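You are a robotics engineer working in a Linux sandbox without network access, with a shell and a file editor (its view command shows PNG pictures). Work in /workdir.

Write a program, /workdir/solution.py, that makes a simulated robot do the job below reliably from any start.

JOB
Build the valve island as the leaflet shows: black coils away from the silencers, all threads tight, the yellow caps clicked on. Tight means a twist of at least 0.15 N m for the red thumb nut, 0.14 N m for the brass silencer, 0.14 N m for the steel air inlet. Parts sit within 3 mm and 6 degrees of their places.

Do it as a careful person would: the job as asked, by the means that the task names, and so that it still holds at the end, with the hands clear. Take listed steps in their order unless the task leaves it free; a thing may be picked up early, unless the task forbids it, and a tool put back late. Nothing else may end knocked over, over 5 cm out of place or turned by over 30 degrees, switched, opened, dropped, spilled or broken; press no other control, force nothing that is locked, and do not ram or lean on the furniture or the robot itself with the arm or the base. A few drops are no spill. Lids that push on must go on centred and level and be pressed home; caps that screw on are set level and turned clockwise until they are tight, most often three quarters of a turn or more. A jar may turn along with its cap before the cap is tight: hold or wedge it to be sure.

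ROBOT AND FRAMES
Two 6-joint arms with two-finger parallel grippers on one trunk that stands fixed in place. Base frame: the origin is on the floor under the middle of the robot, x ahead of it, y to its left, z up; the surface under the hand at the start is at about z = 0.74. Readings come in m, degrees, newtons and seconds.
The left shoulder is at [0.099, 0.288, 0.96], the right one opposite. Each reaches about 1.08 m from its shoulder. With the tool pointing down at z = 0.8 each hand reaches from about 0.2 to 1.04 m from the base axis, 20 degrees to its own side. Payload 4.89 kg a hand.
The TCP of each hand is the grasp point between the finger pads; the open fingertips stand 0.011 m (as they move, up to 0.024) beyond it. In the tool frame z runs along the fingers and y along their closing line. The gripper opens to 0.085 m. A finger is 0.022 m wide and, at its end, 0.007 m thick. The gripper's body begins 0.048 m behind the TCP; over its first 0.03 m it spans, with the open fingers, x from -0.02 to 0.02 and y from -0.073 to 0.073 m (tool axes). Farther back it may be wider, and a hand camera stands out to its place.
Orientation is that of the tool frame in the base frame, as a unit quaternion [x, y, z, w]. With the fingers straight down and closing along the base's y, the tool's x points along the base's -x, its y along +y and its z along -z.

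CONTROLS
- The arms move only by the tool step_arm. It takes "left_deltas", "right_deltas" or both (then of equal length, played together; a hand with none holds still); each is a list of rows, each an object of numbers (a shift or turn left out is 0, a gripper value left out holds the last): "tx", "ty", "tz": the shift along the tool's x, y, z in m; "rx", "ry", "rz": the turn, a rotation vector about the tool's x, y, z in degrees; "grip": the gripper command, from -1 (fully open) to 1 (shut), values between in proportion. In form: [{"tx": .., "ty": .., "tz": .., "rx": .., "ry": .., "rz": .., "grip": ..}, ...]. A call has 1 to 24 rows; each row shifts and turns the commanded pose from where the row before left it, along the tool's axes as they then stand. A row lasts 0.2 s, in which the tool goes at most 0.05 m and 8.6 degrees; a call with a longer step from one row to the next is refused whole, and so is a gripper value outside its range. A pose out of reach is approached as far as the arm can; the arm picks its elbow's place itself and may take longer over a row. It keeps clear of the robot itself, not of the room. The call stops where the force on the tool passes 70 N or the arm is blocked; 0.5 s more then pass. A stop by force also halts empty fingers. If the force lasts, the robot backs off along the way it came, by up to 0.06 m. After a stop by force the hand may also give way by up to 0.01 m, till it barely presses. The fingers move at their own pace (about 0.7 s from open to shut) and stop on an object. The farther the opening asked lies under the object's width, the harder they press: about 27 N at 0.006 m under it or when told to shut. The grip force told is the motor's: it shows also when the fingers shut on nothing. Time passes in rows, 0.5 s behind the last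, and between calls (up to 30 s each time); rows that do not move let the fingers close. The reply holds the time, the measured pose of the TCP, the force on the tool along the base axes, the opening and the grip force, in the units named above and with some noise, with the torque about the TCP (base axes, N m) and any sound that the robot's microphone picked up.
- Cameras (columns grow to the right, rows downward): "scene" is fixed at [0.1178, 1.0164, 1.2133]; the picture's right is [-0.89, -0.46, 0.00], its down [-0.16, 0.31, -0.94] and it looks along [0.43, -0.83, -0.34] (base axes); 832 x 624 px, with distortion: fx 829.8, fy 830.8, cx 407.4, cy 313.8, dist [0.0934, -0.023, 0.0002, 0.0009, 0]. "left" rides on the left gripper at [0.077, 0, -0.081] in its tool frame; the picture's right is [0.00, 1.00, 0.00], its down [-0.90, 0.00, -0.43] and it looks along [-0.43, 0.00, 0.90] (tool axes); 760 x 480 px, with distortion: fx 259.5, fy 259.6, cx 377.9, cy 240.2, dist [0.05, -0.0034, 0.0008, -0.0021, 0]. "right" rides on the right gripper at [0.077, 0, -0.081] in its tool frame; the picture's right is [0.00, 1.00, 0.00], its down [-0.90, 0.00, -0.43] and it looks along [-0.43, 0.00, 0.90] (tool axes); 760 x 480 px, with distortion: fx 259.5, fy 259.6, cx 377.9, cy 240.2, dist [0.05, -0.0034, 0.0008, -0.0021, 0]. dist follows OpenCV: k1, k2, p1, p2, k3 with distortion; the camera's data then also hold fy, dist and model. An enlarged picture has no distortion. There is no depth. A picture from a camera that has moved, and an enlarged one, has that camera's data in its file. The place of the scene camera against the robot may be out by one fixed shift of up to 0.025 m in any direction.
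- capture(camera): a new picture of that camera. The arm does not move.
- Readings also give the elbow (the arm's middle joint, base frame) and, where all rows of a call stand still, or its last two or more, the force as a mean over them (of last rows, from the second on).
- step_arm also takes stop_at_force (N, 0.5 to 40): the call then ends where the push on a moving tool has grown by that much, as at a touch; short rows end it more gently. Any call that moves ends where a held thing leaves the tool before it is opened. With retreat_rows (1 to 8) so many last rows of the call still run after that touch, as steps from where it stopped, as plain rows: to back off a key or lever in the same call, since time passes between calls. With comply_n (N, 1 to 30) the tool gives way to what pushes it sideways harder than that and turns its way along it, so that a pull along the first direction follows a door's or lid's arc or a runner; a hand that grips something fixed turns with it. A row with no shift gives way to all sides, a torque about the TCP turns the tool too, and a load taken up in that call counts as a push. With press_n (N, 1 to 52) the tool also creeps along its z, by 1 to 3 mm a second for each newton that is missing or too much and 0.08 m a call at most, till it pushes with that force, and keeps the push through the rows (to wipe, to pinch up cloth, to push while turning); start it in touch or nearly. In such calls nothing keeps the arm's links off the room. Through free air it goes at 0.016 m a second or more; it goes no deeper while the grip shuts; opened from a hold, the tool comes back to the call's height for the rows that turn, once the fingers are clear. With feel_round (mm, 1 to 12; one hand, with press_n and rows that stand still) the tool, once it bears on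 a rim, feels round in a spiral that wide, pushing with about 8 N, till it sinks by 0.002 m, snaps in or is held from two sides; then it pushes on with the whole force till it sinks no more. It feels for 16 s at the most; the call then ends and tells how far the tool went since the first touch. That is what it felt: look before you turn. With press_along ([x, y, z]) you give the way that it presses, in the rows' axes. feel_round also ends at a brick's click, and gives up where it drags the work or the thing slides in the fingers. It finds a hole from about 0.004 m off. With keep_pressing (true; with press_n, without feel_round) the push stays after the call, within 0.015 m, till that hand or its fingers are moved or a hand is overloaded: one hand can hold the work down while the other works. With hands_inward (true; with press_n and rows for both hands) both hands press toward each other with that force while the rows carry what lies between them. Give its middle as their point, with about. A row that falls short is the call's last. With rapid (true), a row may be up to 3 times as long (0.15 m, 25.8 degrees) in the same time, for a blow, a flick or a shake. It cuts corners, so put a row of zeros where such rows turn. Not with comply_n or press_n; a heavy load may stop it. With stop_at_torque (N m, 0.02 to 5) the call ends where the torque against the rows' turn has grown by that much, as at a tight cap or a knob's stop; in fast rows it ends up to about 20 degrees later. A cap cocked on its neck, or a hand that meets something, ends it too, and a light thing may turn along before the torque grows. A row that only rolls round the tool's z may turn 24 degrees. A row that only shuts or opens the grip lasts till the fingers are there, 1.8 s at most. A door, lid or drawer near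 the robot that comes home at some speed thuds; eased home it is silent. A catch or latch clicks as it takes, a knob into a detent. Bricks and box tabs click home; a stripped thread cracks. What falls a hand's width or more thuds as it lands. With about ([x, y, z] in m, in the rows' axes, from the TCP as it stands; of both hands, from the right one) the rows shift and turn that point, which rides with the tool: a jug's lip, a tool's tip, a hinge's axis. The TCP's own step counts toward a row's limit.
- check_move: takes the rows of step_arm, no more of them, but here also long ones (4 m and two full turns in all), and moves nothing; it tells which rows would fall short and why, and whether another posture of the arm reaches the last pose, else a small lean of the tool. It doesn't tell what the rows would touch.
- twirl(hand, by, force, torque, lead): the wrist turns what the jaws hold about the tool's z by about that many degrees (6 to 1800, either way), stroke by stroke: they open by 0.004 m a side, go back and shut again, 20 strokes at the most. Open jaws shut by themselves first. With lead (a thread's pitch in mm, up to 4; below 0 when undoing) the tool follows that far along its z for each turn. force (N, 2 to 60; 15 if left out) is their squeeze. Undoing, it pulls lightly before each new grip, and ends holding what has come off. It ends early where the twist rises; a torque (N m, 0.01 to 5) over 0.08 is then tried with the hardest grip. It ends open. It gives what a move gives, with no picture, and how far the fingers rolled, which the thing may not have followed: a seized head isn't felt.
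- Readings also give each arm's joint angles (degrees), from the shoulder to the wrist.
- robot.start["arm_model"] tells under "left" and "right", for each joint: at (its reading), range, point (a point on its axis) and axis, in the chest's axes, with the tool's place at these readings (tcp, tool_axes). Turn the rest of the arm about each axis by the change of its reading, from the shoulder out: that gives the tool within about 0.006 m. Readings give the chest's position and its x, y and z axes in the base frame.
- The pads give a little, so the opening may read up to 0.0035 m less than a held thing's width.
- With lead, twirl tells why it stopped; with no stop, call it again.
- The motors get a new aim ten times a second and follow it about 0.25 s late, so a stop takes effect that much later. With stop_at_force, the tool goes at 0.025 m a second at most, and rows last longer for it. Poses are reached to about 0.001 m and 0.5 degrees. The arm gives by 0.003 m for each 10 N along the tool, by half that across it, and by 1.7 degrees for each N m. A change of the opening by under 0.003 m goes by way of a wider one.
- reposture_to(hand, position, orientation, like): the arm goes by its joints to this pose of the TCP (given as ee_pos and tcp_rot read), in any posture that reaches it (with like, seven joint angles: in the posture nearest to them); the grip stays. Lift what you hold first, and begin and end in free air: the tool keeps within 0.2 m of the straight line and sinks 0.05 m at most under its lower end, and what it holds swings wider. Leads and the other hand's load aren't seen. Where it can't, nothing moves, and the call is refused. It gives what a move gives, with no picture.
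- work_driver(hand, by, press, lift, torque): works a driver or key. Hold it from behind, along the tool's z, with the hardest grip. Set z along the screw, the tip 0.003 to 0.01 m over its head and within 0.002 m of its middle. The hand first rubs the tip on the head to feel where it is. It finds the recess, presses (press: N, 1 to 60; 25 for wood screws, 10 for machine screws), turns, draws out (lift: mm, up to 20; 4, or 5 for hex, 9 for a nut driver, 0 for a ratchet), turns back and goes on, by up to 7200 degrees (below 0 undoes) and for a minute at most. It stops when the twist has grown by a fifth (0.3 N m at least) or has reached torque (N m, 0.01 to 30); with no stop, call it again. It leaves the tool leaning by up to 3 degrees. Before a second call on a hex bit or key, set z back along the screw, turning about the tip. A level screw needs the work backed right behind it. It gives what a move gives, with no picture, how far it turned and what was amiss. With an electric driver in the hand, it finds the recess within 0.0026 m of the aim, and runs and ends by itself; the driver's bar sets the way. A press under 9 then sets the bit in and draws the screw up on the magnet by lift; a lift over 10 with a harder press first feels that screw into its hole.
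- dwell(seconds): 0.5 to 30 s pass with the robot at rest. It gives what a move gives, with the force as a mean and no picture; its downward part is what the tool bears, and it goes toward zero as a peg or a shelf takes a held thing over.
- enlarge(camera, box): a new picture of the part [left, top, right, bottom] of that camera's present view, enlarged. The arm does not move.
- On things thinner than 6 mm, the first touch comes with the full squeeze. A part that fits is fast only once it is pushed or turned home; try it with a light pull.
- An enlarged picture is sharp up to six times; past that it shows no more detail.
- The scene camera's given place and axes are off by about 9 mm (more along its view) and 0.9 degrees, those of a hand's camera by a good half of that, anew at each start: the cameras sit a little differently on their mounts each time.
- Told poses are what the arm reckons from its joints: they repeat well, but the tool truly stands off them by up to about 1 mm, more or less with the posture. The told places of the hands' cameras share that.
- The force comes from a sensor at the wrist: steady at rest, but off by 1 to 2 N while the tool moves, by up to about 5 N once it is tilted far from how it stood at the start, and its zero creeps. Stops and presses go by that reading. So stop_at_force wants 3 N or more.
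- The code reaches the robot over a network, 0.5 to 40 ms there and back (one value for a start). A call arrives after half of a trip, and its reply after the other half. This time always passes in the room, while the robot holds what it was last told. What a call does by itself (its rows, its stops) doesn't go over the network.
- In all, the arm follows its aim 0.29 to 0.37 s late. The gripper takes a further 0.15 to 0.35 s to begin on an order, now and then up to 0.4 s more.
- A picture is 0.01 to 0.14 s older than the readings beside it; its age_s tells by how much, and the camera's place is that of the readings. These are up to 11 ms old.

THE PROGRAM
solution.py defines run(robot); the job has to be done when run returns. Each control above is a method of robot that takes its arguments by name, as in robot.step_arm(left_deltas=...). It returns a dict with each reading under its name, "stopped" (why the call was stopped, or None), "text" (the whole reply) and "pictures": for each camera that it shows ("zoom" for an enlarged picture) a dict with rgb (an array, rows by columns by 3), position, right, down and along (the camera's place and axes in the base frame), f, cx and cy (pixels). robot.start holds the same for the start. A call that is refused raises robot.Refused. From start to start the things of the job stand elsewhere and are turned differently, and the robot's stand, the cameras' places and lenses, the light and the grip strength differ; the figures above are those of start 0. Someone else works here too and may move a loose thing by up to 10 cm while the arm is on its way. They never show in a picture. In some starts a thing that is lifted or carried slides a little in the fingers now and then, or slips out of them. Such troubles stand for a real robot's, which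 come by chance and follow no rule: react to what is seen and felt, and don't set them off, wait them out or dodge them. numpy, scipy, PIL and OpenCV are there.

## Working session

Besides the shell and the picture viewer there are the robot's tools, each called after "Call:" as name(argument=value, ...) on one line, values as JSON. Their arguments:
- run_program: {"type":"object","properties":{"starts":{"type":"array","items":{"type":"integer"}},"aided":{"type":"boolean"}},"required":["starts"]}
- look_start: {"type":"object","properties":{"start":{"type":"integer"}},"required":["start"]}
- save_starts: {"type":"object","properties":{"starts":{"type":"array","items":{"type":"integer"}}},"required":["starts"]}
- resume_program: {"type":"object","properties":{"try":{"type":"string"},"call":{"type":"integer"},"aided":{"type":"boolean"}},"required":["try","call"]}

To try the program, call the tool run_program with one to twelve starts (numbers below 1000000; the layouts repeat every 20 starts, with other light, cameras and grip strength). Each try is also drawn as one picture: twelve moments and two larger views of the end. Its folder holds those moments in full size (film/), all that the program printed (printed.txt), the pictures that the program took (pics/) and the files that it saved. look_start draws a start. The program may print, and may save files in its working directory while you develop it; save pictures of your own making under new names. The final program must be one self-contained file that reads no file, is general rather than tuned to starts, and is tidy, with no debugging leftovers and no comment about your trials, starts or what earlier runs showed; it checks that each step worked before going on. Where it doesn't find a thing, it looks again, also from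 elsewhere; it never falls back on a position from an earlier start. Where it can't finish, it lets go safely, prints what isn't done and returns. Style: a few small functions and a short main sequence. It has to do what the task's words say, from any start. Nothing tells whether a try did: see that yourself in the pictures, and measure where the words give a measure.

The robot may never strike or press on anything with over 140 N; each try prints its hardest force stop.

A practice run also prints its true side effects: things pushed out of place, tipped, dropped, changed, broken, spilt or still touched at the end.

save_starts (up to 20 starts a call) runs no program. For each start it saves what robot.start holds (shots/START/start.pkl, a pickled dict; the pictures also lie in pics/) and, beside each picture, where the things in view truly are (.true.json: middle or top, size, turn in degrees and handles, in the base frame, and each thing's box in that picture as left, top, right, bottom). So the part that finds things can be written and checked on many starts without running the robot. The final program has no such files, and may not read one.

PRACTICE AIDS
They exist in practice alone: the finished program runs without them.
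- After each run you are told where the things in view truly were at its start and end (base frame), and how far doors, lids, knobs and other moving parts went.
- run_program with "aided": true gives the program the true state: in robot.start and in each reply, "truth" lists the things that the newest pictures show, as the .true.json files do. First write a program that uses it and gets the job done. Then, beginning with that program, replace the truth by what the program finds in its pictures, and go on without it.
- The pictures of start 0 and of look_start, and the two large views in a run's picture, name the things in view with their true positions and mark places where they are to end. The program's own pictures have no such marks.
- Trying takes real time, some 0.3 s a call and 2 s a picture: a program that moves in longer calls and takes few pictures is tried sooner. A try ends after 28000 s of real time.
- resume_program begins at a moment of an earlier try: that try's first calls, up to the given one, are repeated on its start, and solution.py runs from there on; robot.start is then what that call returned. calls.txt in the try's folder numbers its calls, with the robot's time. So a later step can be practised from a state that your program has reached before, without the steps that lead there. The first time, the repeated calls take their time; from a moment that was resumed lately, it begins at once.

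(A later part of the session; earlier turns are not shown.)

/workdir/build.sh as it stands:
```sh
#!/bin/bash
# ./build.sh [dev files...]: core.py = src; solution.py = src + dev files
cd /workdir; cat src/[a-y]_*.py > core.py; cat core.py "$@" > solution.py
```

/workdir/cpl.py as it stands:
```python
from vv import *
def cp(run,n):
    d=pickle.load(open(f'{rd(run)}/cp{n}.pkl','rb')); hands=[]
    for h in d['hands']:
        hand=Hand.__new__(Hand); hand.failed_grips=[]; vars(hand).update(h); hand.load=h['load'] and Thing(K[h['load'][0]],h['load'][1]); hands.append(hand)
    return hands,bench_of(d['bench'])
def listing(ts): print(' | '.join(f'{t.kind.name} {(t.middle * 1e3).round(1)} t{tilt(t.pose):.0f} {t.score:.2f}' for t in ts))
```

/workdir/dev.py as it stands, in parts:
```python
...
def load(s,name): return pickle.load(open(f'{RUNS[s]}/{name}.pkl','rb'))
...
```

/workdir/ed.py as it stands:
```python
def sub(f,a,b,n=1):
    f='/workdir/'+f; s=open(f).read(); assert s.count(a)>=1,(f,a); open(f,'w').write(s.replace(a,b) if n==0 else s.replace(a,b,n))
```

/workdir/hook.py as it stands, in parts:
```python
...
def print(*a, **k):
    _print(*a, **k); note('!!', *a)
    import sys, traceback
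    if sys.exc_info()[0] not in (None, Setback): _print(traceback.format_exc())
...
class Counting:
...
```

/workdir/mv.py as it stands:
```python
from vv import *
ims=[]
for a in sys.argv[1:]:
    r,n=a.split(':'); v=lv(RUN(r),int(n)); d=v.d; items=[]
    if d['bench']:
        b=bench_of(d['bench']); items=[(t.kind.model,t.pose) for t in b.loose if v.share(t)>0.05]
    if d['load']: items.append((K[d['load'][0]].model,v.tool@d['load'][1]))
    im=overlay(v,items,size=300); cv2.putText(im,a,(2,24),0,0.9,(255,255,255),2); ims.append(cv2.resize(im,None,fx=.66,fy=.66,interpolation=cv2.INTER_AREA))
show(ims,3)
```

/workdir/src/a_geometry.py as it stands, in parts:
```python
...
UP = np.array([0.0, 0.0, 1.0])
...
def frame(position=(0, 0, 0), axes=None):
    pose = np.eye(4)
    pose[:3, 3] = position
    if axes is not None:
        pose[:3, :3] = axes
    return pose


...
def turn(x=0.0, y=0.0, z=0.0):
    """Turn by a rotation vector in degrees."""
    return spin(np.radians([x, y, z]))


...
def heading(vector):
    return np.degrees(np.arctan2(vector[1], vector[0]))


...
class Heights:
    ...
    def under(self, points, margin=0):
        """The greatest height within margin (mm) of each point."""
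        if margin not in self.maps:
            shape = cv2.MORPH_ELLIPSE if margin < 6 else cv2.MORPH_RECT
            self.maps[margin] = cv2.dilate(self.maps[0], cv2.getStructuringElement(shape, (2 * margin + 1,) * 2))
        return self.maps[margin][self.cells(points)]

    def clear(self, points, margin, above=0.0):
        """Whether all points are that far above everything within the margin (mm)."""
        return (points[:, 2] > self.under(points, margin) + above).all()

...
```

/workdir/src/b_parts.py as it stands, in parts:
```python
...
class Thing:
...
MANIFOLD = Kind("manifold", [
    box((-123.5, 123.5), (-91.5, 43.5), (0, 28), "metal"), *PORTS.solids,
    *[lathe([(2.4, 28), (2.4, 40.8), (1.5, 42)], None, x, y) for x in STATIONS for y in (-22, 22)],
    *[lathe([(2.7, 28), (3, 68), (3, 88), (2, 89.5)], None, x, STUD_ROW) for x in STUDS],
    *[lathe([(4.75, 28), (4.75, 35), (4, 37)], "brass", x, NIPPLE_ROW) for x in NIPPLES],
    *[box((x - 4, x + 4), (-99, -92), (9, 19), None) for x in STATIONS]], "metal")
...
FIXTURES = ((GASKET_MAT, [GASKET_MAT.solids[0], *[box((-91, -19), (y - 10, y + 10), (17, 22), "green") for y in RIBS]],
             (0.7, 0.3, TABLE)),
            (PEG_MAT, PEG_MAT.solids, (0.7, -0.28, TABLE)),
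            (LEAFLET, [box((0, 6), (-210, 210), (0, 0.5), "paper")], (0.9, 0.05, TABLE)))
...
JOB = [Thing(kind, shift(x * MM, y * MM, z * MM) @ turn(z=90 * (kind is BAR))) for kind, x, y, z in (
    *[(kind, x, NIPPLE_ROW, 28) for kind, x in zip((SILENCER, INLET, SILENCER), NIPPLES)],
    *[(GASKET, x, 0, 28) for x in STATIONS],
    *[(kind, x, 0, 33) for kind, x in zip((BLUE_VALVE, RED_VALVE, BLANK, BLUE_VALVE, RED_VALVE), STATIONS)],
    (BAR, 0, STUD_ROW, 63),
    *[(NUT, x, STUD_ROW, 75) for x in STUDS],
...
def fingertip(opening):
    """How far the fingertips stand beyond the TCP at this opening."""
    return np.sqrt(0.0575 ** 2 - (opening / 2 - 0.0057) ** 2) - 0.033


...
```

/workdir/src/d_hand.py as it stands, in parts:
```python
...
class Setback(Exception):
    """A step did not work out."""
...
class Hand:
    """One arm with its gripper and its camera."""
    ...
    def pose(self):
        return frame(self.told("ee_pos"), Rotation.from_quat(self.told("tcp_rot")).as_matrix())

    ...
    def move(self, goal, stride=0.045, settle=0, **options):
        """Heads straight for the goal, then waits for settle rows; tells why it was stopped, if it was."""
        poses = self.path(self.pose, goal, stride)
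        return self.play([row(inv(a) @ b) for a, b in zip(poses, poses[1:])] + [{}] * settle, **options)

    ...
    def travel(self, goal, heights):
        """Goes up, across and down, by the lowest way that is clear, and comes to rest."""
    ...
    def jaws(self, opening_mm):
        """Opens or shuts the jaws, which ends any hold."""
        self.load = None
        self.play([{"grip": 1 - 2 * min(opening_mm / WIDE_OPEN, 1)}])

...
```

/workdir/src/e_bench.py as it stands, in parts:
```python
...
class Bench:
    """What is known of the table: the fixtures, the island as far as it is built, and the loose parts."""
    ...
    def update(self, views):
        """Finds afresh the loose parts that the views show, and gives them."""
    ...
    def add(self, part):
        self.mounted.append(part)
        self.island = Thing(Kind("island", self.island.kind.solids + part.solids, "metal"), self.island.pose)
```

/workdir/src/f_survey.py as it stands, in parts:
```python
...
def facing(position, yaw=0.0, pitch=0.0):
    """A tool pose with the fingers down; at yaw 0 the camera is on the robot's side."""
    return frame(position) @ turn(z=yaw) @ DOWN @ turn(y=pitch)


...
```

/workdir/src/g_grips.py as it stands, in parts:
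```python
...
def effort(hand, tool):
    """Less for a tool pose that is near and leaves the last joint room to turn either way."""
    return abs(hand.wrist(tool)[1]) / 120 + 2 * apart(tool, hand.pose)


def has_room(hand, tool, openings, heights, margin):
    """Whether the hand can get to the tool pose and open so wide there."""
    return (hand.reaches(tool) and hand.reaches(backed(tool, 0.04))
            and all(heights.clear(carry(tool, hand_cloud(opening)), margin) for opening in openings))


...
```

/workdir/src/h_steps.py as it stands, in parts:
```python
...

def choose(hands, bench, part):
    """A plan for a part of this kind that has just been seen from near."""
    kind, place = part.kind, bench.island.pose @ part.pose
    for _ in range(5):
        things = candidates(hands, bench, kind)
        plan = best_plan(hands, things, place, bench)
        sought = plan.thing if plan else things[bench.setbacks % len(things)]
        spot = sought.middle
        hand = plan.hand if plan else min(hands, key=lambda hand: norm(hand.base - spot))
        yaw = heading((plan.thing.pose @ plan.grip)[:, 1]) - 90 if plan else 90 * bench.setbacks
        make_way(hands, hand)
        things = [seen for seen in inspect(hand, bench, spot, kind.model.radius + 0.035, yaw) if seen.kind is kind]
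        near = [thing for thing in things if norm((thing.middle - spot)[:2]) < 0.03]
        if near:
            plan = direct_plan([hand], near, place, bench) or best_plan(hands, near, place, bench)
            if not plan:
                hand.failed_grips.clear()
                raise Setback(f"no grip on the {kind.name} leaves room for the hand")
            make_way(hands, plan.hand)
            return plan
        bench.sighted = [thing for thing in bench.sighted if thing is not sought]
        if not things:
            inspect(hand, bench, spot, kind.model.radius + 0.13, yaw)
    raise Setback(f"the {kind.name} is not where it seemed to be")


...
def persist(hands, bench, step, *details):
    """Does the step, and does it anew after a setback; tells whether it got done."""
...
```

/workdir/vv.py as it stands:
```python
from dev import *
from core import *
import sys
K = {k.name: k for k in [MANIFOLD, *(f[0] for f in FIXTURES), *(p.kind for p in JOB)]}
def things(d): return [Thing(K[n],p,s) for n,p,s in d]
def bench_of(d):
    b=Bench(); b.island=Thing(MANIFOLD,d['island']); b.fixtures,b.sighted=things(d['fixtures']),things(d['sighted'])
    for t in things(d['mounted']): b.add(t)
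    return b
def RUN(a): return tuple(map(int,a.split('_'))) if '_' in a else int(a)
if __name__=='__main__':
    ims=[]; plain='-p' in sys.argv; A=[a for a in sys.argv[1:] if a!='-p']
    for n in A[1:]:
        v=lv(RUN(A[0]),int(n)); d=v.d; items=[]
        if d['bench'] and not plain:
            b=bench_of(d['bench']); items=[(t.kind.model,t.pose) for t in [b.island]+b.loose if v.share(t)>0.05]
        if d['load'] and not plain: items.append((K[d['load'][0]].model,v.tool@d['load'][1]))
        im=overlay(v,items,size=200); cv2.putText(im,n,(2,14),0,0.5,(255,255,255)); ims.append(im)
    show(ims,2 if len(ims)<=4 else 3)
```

```bash
cd /workdir && cat > /tmp/e.py <<'E'
from ed import sub
sub('src/h_steps.py', '''def choose(hands, bench, part):
''', '''def draw_out(hand, bench, thing):
    """Slides a thing that leaves the jaws no room towards the open, under the shut fingertips."""
    heights, cloud = bench.heights(without=thing), thing.cloud + 0.003 * UP
    top = cloud[cloud[:, 2] > cloud[:, 2].max() - 0.002].mean(0) + fingertip(0) * UP
    ways = [np.outer(np.linspace(0.005, 0.03, 6), turn(z=yaw)[:3, 0]) for yaw in range(0, 360, 15)]
    ways = [way for way in ways if all(heights.clear(cloud + step, 0) for step in way)]
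    for way in sorted(ways, key=lambda way: heights.under(cloud + way[-1], 25).mean()):
        for yaw in sorted(range(0, 360, 15), key=lambda yaw: effort(hand, facing(top, yaw))):
            if all(has_room(hand, facing(top + step - 0.003 * UP, yaw), [0], heights, 1) for step in way):
                hand.jaws(0)
                hand.travel(facing(top + way[0] + 0.03 * UP, yaw), heights)
                hand.move(facing(top + way[0] - 0.005 * UP, yaw), 0.002, stop_at_force=3)
                hand.move(frame(way[-1] - way[0]) @ hand.pose, 0.003, press_n=4)
                return


def choose(hands, bench, part):
''')
sub('src/h_steps.py', '''                hand.failed_grips.clear()
                raise Setback(f"no grip on the {kind.name} leaves room for the hand")
''', '''                hand.failed_grips.clear()
                draw_out(hand, bench, near[0])
                raise Setback(f"no grip on the {kind.name} left room for the hand")
''')
E
python /tmp/e.py
cat > res.py <<'E'


def run(robot):
    """dev: resume from the checkpoint that matches robot.start's clock; mounts N parts"""
    import glob, os
    s = os.getcwd().split('start')[-1]
    src, n = RESUME[int(s)]
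    d = _pk.load(open(f'/workdir/runs/{src}_start{s}/cp{n}.pkl', 'rb'))
    K = {k.name: k for k in [MANIFOLD, *(f[0] for f in FIXTURES), *(p.kind for p in JOB)]}
    th = lambda d: [Thing(K[a], p, c) for a, p, c in d]
    bench = Bench(); b = d['bench']; bench.island = Thing(MANIFOLD, b['island']); bench.fixtures, bench.sighted = th(b['fixtures']), th(b['sighted'])
    for t in th(b['mounted']): bench.add(t)
    robot = Counting(robot, n); hands = []
    for h in d['hands']:
        hand = Hand.__new__(Hand); vars(hand).update(h); hand.robot = robot; hand.load = h['load'] and Thing(K[h['load'][0]], h['load'][1]); hands.append(hand)
    for part in JOB[len(bench.mounted):][:1]:
        print('done', persist(hands, bench, mount, part))
E
echo "RESUME = {3: ('027', 661), 9: ('027', 674), 15: ('027', 153), 1: ('026', 0)}" > res_at.py
grep -n '^== cp' runs/027_start3/notes.txt | sed -n '13,20p'; grep -B2 -m2 'no grip' runs/027_start3/notes.txt;  grep -B2 'no grip' runs/026_start1/notes.txt | head -8; grep -B2 'no grip' runs/027_start10/notes.txt | head -8; grep -n '^== cp' runs/026_start1/notes.txt | tail -14 | cut -c1-80
```

```text
64:== cp433 t=829 cpu=467 v107 step 5 gasket
69:== cp481 t=934 cpu=502 v123 step 6 gasket
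74:== cp501 t=968 cpu=509 v126 step 6 gasket
78:== cp524 t=1012 cpu=522 v131 step 6 gasket
90:== cp612 t=1180 cpu=666 v152 step 6 gasket
95:== cp635 t=1223 cpu=672 v156 step 7 gasket
100:== cp655 t=1260 cpu=680 v159 step 7 gasket
103:== cp671 t=1299 cpu=698 v164 step 7 gasket
refind 0.77 [-0.4   0.08  0.  ] -0.12
== cp655 t=1260 cpu=680 v159 step 7 gasket
!! Setback: no grip on the gasket leaves room for the hand.
refind 0.76 [-0.09  0.18  0.  ] -0.03
== cp671 t=1299 cpu=698 v164 step 7 gasket
!! Setback: no grip on the gasket leaves room for the hand.
refind 0.69 [-0.94  0.5   0.  ] 0.13
== cp1220 t=2326 cpu=578 v241 step 16 signal cap
!! Setback: no grip on the signal cap leaves room for the hand.
refind 0.66 [ 0.18 -0.17  0.  ] 0.01
== cp1236 t=2377 cpu=610 v246 step 16 signal cap
!! Setback: no grip on the signal cap leaves room for the hand.
130:== cp786 t=1442 cpu=262 v154 step 12 red valve
135:== cp806 t=1476 cpu=265 v157 step 12 red valve
142:== cp872 t=1599 cpu=280 v167 step 13 clamp bar
147:== cp893 t=1644 cpu=284 v170 step 13 clamp bar
152:== cp919 t=1699 cpu=303 v176 step 14 thumb nut
157:== cp938 t=1728 cpu=305 v179 step 14 thumb nut
170:== cp1012 t=1896 cpu=384 v190 step 14 thumb nut
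182:== cp1065 t=1968 cpu=387 v197 step 14 thumb nut
194:== cp1113 t=2035 cpu=390 v204 step 14 thumb nut
206:== cp1167 t=2109 cpu=393 v211 step 14 thumb nut
218:== cp1218 t=2180 cpu=396 v218 step 14 thumb nut
230:== cp1269 t=2250 cpu=398 v225 step 14 thumb nut
242:== cp1325 t=2326 cpu=401 v232 step 14 thumb nut
254:== cp1380 t=2401 cpu=404 v239 step 14 thumb nut
```

```bash
cd /workdir && sed -n '150,172p' runs/026_start1/notes.txt | cut -c1-120; echo "RESUME = {3: ('027', 655), 9: ('027', 674), 15: ('027', 153), 1: ('026', 938), 10: ('027', 1220)}" > res_at.py; ./build.sh hook.py res_at.py res.py; cat > t29.py <<'E'
from cpl import *
import time
class Fake(Exception): pass
for r,n,v in (((27,3),655,162),((26,1),938,182),((27,10),1220,243)):
    hands,_=cp(r,n); vs=[lv(r,k) for k in (v,v-1)]; b=bench_of(vs[0].d['bench']); new=b.update(vs); part=JOB[len(b.mounted)]
    t=[t for t in new if t.kind is part.kind][0]; listing([t]); hand=[h for h in hands if h.side==vs[0].d['side']][0]
    hand.jaws=lambda *a:None; hand.travel=lambda g,h:print('travel',g[:3,3]*1e3, heading(g[:,1])); hand.move=lambda g,*a,**k:print('move',(g[:3,3]-(hand.pose[:3,3] if 'press_n' in k else 0))*1e3,k)
    t0=time.time(); draw_out(hand,b,t); print(round(time.time()-t0,1),'s')
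E
python t29.py
```

```text
left [ 0.47  0.27 -0.07] False 
confirm 0.71 0.89 [0.53 0.24 0.  ]
== cp919 t=1699 cpu=303 v176 step 14 thumb nut
take right v177 [520.9  -36.87 745.46] t1 s0.92 w24/38 slant 0 
DROP thumb nut row 4/11 open 0
!! Setback: dropped on purpose.
refind 0.61 [ 0.29 -0.48  0.  ] -0.01
== cp938 t=1728 cpu=305 v179 step 14 thumb nut
take left v182 [563.38 160.66 770.88] t0 s0.79 w24/29 slant 15 STAGE
take left v184 [499.84 319.83 743.58] t0 s0.77 w24/38 slant 0 
aim v185 load 0.73 [0.25 0.   0.2 ] pitch -0.5 island 0.83 [0.15 1.43] 0.02
left [ 0.26  0.2  -3.47] False CAUGHT
aim v186 load 0.72 [-0.31  0.    0.41] pitch -0.3 island 0.78 [-0.26 -0.1 ] 0.01
left [-0.27 -0.3  -3.48] False CAUGHT
aim v187 load 0.75 [-0.12  0.02  0.16] pitch 0.1 island 0.83 [0.24 0.08] 0.01
left [ 0.59 -0.08 -2.43] False CAUGHT
aim v188 load 0.71 [-0.07  0.03  0.1 ] pitch 0.2 island 0.81 [-0.51  0.15] 0.11
left [-0.21  0.43 -2.65] False CAUGHT
!! Setback: the thumb nut does not go on.
refind 0.71 [-0.35  0.03  0.  ] 0.02
== cp1012 t=1896 cpu=384 v190 step 14 thumb nut
take left v191 [460.07 140.62 743.89] t0 s0.78 w24/38 slant 0 
aim v192 load 0.72 [0.7  0.01 0.69] pitch -0.5 island 0.87 [ 0.49 -0.  ] -0.02
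gasket [841.2 139.9 749.8] t90 0.83
travel [843.6654 144.5396 816.674 ] -1.0525063947802313e-14
move [843.6654 144.5396 781.674 ] {'stop_at_force': 3}
move [ 6.4705 24.1481  0.    ] {'press_n': 4}
0.1 s
thumb nut [563.5 160.4 774.3] t179 0.92
travel [559.1318 163.0722 837.7327] 75.0
move [559.1318 163.0722 802.7327] {'stop_at_force': 3}
move [-21.6506  12.5      0.    ] {'press_n': 4}
0.0 s
signal cap [658.3 120.8 776.7] t91 0.67
travel [653.3803 117.3049 842.169 ] 75.0
move [653.3803 117.3049 807.169 ] {'stop_at_force': 3}
move [-24.1481  -6.4705   0.    ] {'press_n': 4}
0.0 s
```

Call:
resume_program(try="027_start15", call=153)

```text
start 15: the program ran to its end; ended at 397 s after 56 calls; force stops 0; side effects: none; picture: runs/028_start15/film.png
truly, at the start (base frame, m): valve manifold middle [0.472, -0.029, 0.785], turned -99.0 degrees; green gasket middle [0.559, 0.367, 0.759], turned -93.0 degrees; blue vacuum valve middle [0.755, 0.337, 0.764], turned -98.0 degrees; green gasket middle [0.557, 0.317, 0.759], turned -93.0 degrees; red blow-off valve middle [0.697, 0.221, 0.767], turned -120.0 degrees; green gasket middle [0.554, 0.267, 0.759], turned -93.0 degrees; grey blanking block middle [0.42, 0.356, 0.755], turned 112.0 degrees; green gasket middle [0.552, 0.217, 0.759], turned -93.0 degrees; blue vacuum valve middle [0.68, 0.428, 0.759], turned 59.0 degrees; green gasket middle [0.549, 0.167, 0.759], turned -93.0 degrees; red blow-off valve middle [0.757, 0.075, 0.759], turned -92.0 degrees; teal clamp bar middle [0.624, -0.347, 0.754], turned 169.0 degrees; yellow signal cap middle [0.691, -0.076, 0.752], turned -61.0 degrees; yellow signal cap middle [0.773, -0.114, 0.752], turned -104.0 degrees; yellow signal cap middle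 [0.557, -0.427, 0.752], turned 21.0 degrees; yellow signal cap middle [0.651, -0.296, 0.76], turned 2.0 degrees
truly, at the end (base frame, m): valve manifold middle [0.471, -0.028, 0.785], turned -99.0 degrees; green gasket middle [0.559, 0.367, 0.759], turned -93.0 degrees; blue vacuum valve middle [0.755, 0.337, 0.764], turned -98.0 degrees; green gasket middle [0.557, 0.317, 0.759], turned -93.0 degrees; red blow-off valve middle [0.697, 0.221, 0.767], turned -120.0 degrees; green gasket middle [0.554, 0.267, 0.759], turned -93.0 degrees; grey blanking block middle [0.42, 0.356, 0.755], turned 112.0 degrees; green gasket middle [0.552, 0.217, 0.759], turned -93.0 degrees; blue vacuum valve middle [0.68, 0.428, 0.759], turned 59.0 degrees; green gasket middle [0.549, 0.167, 0.759], turned -93.0 degrees; red blow-off valve middle [0.757, 0.075, 0.759], turned -92.0 degrees; teal clamp bar middle [0.624, -0.347, 0.754], turned 169.0 degrees; yellow signal cap middle [0.691, -0.076, 0.752], turned -61.0 degrees; yellow signal cap middle [0.773, -0.114, 0.752], turned -104.0 degrees; yellow signal cap middle [0.557, -0.427, 0.752], turned 21.0 degrees; yellow signal cap middle [0.651, -0.296, 0.76], turned 2.0 degrees
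done True
```

Call:
resume_program(try="027_start3", call=655)

```text
start 3: the program ran to its end; ended at 1350 s after 43 calls; force stops 0; side effects: none; picture: runs/029_start3/film.png
truly, at the start (base frame, m): valve manifold middle [0.786, 0.072, 0.785], turned 170.0 degrees; green gasket middle [0.715, 0.42, 0.759], turned -90.0 degrees; blue vacuum valve middle [0.526, 0.233, 0.759], turned 5.0 degrees; green gasket middle [0.715, 0.37, 0.759], turned -90.0 degrees; red blow-off valve middle [0.897, 0.277, 0.759], turned 1.0 degrees; green gasket middle [0.715, 0.32, 0.759], turned -90.0 degrees; grey blanking block middle [0.8, 0.491, 0.755], turned 79.0 degrees; green gasket middle [0.715, 0.27, 0.759], turned -90.0 degrees; blue vacuum valve middle [0.71, 0.482, 0.759], turned 98.0 degrees; green gasket middle [0.715, 0.22, 0.759], turned -90.0 degrees; red blow-off valve middle [0.829, 0.379, 0.767], turned -137.0 degrees; teal clamp bar middle [0.798, -0.429, 0.751], turned -56.0 degrees; yellow signal cap middle [0.915, -0.178, 0.76], turned 7.0 degrees; yellow signal cap middle [0.573, 0.059, 0.752], turned -173.0 degrees; yellow signal cap middle [0.644, -0.259, 0.752], turned 6.0 degrees; yellow signal cap middle [0.863, -0.21, 0.76], turned -8.0 degrees
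truly, at the end (base frame, m): valve manifold middle [0.786, 0.072, 0.785], turned 170.0 degrees; green gasket middle [0.852, 0.034, 0.77], turned 170.0 degrees; blue vacuum valve middle [0.526, 0.233, 0.759], turned 5.0 degrees; green gasket middle [0.78, 0.047, 0.77], turned -10.0 degrees; red blow-off valve middle [0.897, 0.277, 0.759], turned 1.0 degrees; green gasket middle [0.746, 0.053, 0.77], turned -10.0 degrees; grey blanking block middle [0.8, 0.491, 0.755], turned 79.0 degrees; green gasket middle [0.817, 0.041, 0.77], turned 170.0 degrees; blue vacuum valve middle [0.71, 0.482, 0.759], turned 98.0 degrees; green gasket middle [0.71, 0.06, 0.77], turned 170.0 degrees; red blow-off valve middle [0.829, 0.379, 0.767], turned -137.0 degrees; teal clamp bar middle [0.798, -0.429, 0.751], turned -56.0 degrees; yellow signal cap middle [0.915, -0.178, 0.76], turned 7.0 degrees; yellow signal cap middle [0.573, 0.059, 0.752], turned -173.0 degrees; yellow signal cap middle [0.644, -0.259, 0.752], turned 6.0 degrees; yellow signal cap middle [0.863, -0.21, 0.76], turned -8.0 degrees
Setback: no grip on the gasket left room for the hand.
done True
```

Call:
resume_program(try="027_start9", call=674)

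```text
start 9: the program ran to its end; ended at 1368 s after 33 calls; force stops 0; side effects: none; picture: runs/030_start9/film.png
truly, at the start (base frame, m): valve manifold middle [0.599, 0.123, 0.785], turned -28.0 degrees; green gasket middle [0.615, 0.52, 0.759], turned -90.0 degrees; blue vacuum valve middle [0.484, 0.521, 0.759], turned 147.0 degrees; green gasket middle [0.615, 0.47, 0.759], turned -90.0 degrees; red blow-off valve middle [0.708, 0.556, 0.765], turned -60.0 degrees; green gasket middle [0.615, 0.42, 0.759], turned -90.0 degrees; grey blanking block middle [0.817, 0.576, 0.755], turned 27.0 degrees; green gasket middle [0.615, 0.37, 0.759], turned -90.0 degrees; blue vacuum valve middle [0.845, 0.437, 0.759], turned -166.0 degrees; green gasket middle [0.615, 0.32, 0.759], turned -90.0 degrees; red blow-off valve middle [0.739, 0.413, 0.767], turned -92.0 degrees; teal clamp bar middle [0.825, -0.238, 0.754], turned 145.0 degrees; yellow signal cap middle [0.811, 0.133, 0.752], turned 112.0 degrees; yellow signal cap middle [0.592, -0.177, 0.76], turned 76.0 degrees; yellow signal cap middle [0.715, -0.363, 0.752], turned 111.0 degrees; yellow signal cap middle [0.649, -0.165, 0.76], turned 108.0 degrees
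truly, at the end (base frame, m): valve manifold middle [0.598, 0.123, 0.785], turned -28.0 degrees; green gasket middle [0.611, 0.146, 0.77], turned -28.0 degrees; blue vacuum valve middle [0.484, 0.521, 0.759], turned 147.0 degrees; green gasket middle [0.674, 0.112, 0.77], turned -27.0 degrees; red blow-off valve middle [0.708, 0.556, 0.765], turned -60.0 degrees; green gasket middle [0.642, 0.129, 0.77], turned -27.0 degrees; grey blanking block middle [0.61, 0.146, 0.788], turned -28.0 degrees; green gasket middle [0.579, 0.163, 0.77], turned -28.0 degrees; blue vacuum valve middle [0.547, 0.179, 0.792], turned -28.0 degrees; green gasket middle [0.547, 0.179, 0.77], turned -28.0 degrees; red blow-off valve middle [0.579, 0.162, 0.792], turned -28.0 degrees; teal clamp bar middle [0.825, -0.238, 0.754], turned 145.0 degrees; yellow signal cap middle [0.811, 0.133, 0.752], turned 112.0 degrees; yellow signal cap middle [0.592, -0.177, 0.76], turned 76.0 degrees; yellow signal cap middle [0.715, -0.363, 0.752], turned 111.0 degrees; yellow signal cap middle [0.649, -0.165, 0.76], turned 108.0 degrees
done True
```

Call:
resume_program(try="026_start1", call=938)

```text
start 1: the program ran to its end; ended at 2009 s after 106 calls; force stops 0; side effects: none; picture: runs/031_start1/film.png
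truly, at the start (base frame, m): valve manifold middle [0.599, 0.14, 0.785], turned -90.0 degrees; green gasket middle [0.615, 0.52, 0.759], turned -90.0 degrees; blue vacuum valve middle [0.847, 0.531, 0.759], turned 3.0 degrees; green gasket middle [0.615, 0.47, 0.759], turned -90.0 degrees; red blow-off valve middle [0.762, 0.233, 0.759], turned -164.0 degrees; green gasket middle [0.615, 0.42, 0.759], turned -90.0 degrees; grey blanking block middle [0.671, 0.622, 0.755], turned 111.0 degrees; green gasket middle [0.615, 0.37, 0.759], turned -90.0 degrees; blue vacuum valve middle [0.577, 0.622, 0.759], turned -20.0 degrees; green gasket middle [0.615, 0.32, 0.759], turned -90.0 degrees; red blow-off valve middle [0.769, 0.438, 0.767], turned -144.0 degrees; teal clamp bar middle [0.848, -0.245, 0.746], turned 90.0 degrees; yellow signal cap middle [0.656, -0.363, 0.752], turned -25.0 degrees; yellow signal cap middle [0.562, -0.093, 0.76], turned -120.0 degrees; yellow signal cap middle [0.702, 0.067, 0.752], turned -149.0 degrees; yellow signal cap middle [0.672, -0.154, 0.76], turned -115.0 degrees
truly, at the end (base frame, m): valve manifold middle [0.598, 0.14, 0.785], turned -91.0 degrees; green gasket middle [0.625, 0.212, 0.77], turned -90.0 degrees; blue vacuum valve middle [0.624, 0.104, 0.792], turned -91.0 degrees; green gasket middle [0.624, 0.176, 0.77], turned -91.0 degrees; red blow-off valve middle [0.623, 0.068, 0.792], turned -91.0 degrees; green gasket middle [0.624, 0.14, 0.77], turned -91.0 degrees; grey blanking block middle [0.624, 0.14, 0.788], turned 89.0 degrees; green gasket middle [0.624, 0.068, 0.77], turned 89.0 degrees; blue vacuum valve middle [0.625, 0.212, 0.792], turned -91.0 degrees; green gasket middle [0.624, 0.104, 0.77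], turned -91.0 degrees; red blow-off valve middle [0.625, 0.176, 0.792], turned -90.0 degrees; teal clamp bar middle [0.612, 0.14, 0.809], turned 89.0 degrees; yellow signal cap middle [0.656, -0.363, 0.752], turned -25.0 degrees; yellow signal cap middle [0.562, -0.093, 0.76], turned -120.0 degrees; yellow signal cap middle [0.702, 0.067, 0.752], turned -149.0 degrees; yellow signal cap middle [0.672, -0.154, 0.76], turned -115.0 degrees
Setback: no grip on the thumb nut left room for the hand.
done True
```

```bash
cd /workdir; cp -r src src_031; cut -c1-150 runs/031_start1/notes.txt; grep -h 'press_n' -B1 runs/031_start1/log.txt runs/029_start3/log.txt | cut -c1-260; ls runs/031_start1/v*.pkl | wc -l; python mv.py $(for n in 2 5 8 10 12 13 14 15 16; do [ -f runs/031_start1/v$(printf %03d $n).pkl ] && echo 31_1:$n; done)
```

```text
== cp938 t=0 cpu=1 v0 step 14 thumb nut
!! Setback: no grip on the thumb nut left room for the hand.
refind 0.68 [-0.28  1.36  0.  ] 0.06
== cp960 t=1806 cpu=45 v5 step 14 thumb nut
take right v6 [547.36 170.77 774.28] t179 s0.83 w24/32 slant 175 STAGE
take left v8 [459.78 119.8  746.6 ] t179 s0.92 w24/32 slant 135 STAGE
take left v10 [500.16 319.56 751.59] t90 s0.88 w24/38 slant 55 STAGE
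take left v12 [500.57 320.29 746.01] t1 s0.93 w24/38 slant 0 
aim v13 load 0.91 [-0.1   0.02 -0.06] pitch 0.1 island 0.71 [0.53 0.14] -0.02
left [ 0.36 -0.08  5.53] False 
confirm 0.82 0.94 [0.03 0.04 5.7 ]
!! done True
955 1799.4 l step_arm n=18 {'stop_at_force': 3} pos [559.5 163.3 805. ] F [-0.1, 0.1, 1.3] M [-0.03, -0.03, 0.01] open 0.0 | stopped in row 18 (left hand): the force on the tool changed by as much as was asked; the commanded pose now lies on the row's line, as
956 1801.9 l step_arm n=9 {'press_n': 4} pos [537.6 175.9 804.9] F [1.0, -1.3, 4.0] M [0.02, -0.03, -0.01] open 0.0 | 
--
671 1300.3 l step_arm n=18 {'stop_at_force': 3} pos [841.4 144.9 784. ] F [-0.4, 0.1, 2.4] M [-0.03, -0.05, 0.01] open 0.0 | stopped in row 18 (left hand): the force on the tool changed by as much as was asked; the commanded pose now lies on the row's line, as
672 1302.7 l step_arm n=9 {'press_n': 4} pos [848.3 169.3 780.6] F [-0.1, 0.0, 1.2] M [-0.01, -0.01, 0.02] open 0.0 | 
15
```

View /workdir/view/t.png

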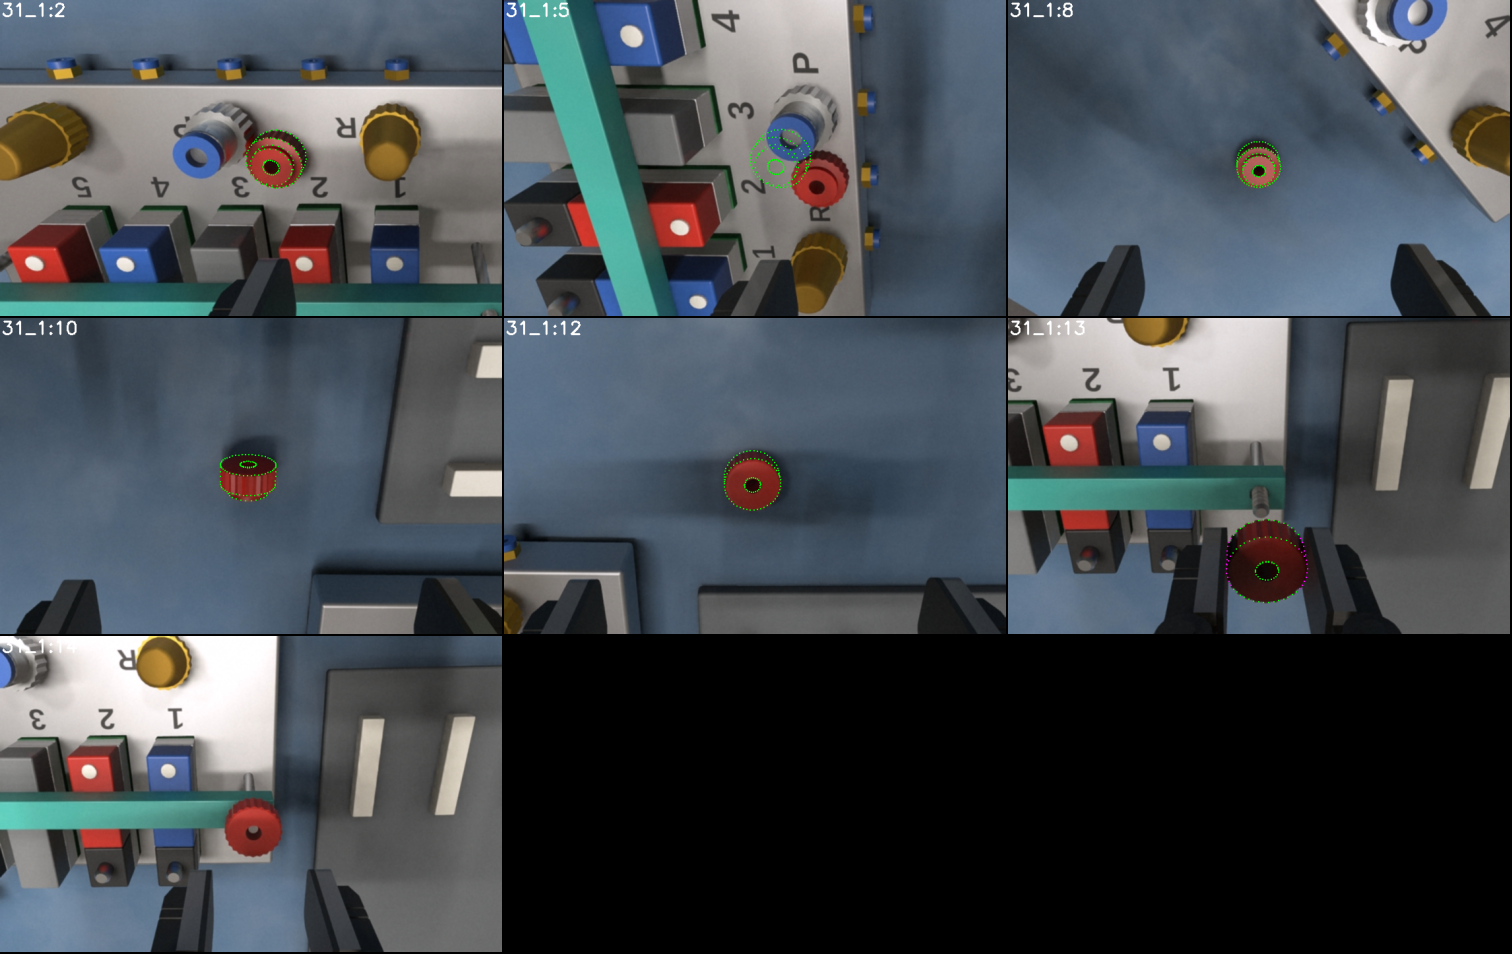

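```bash
cd /workdir && ./build.sh hook.py && awk 'length>120' core.py | head
```

```text
(no output)
```

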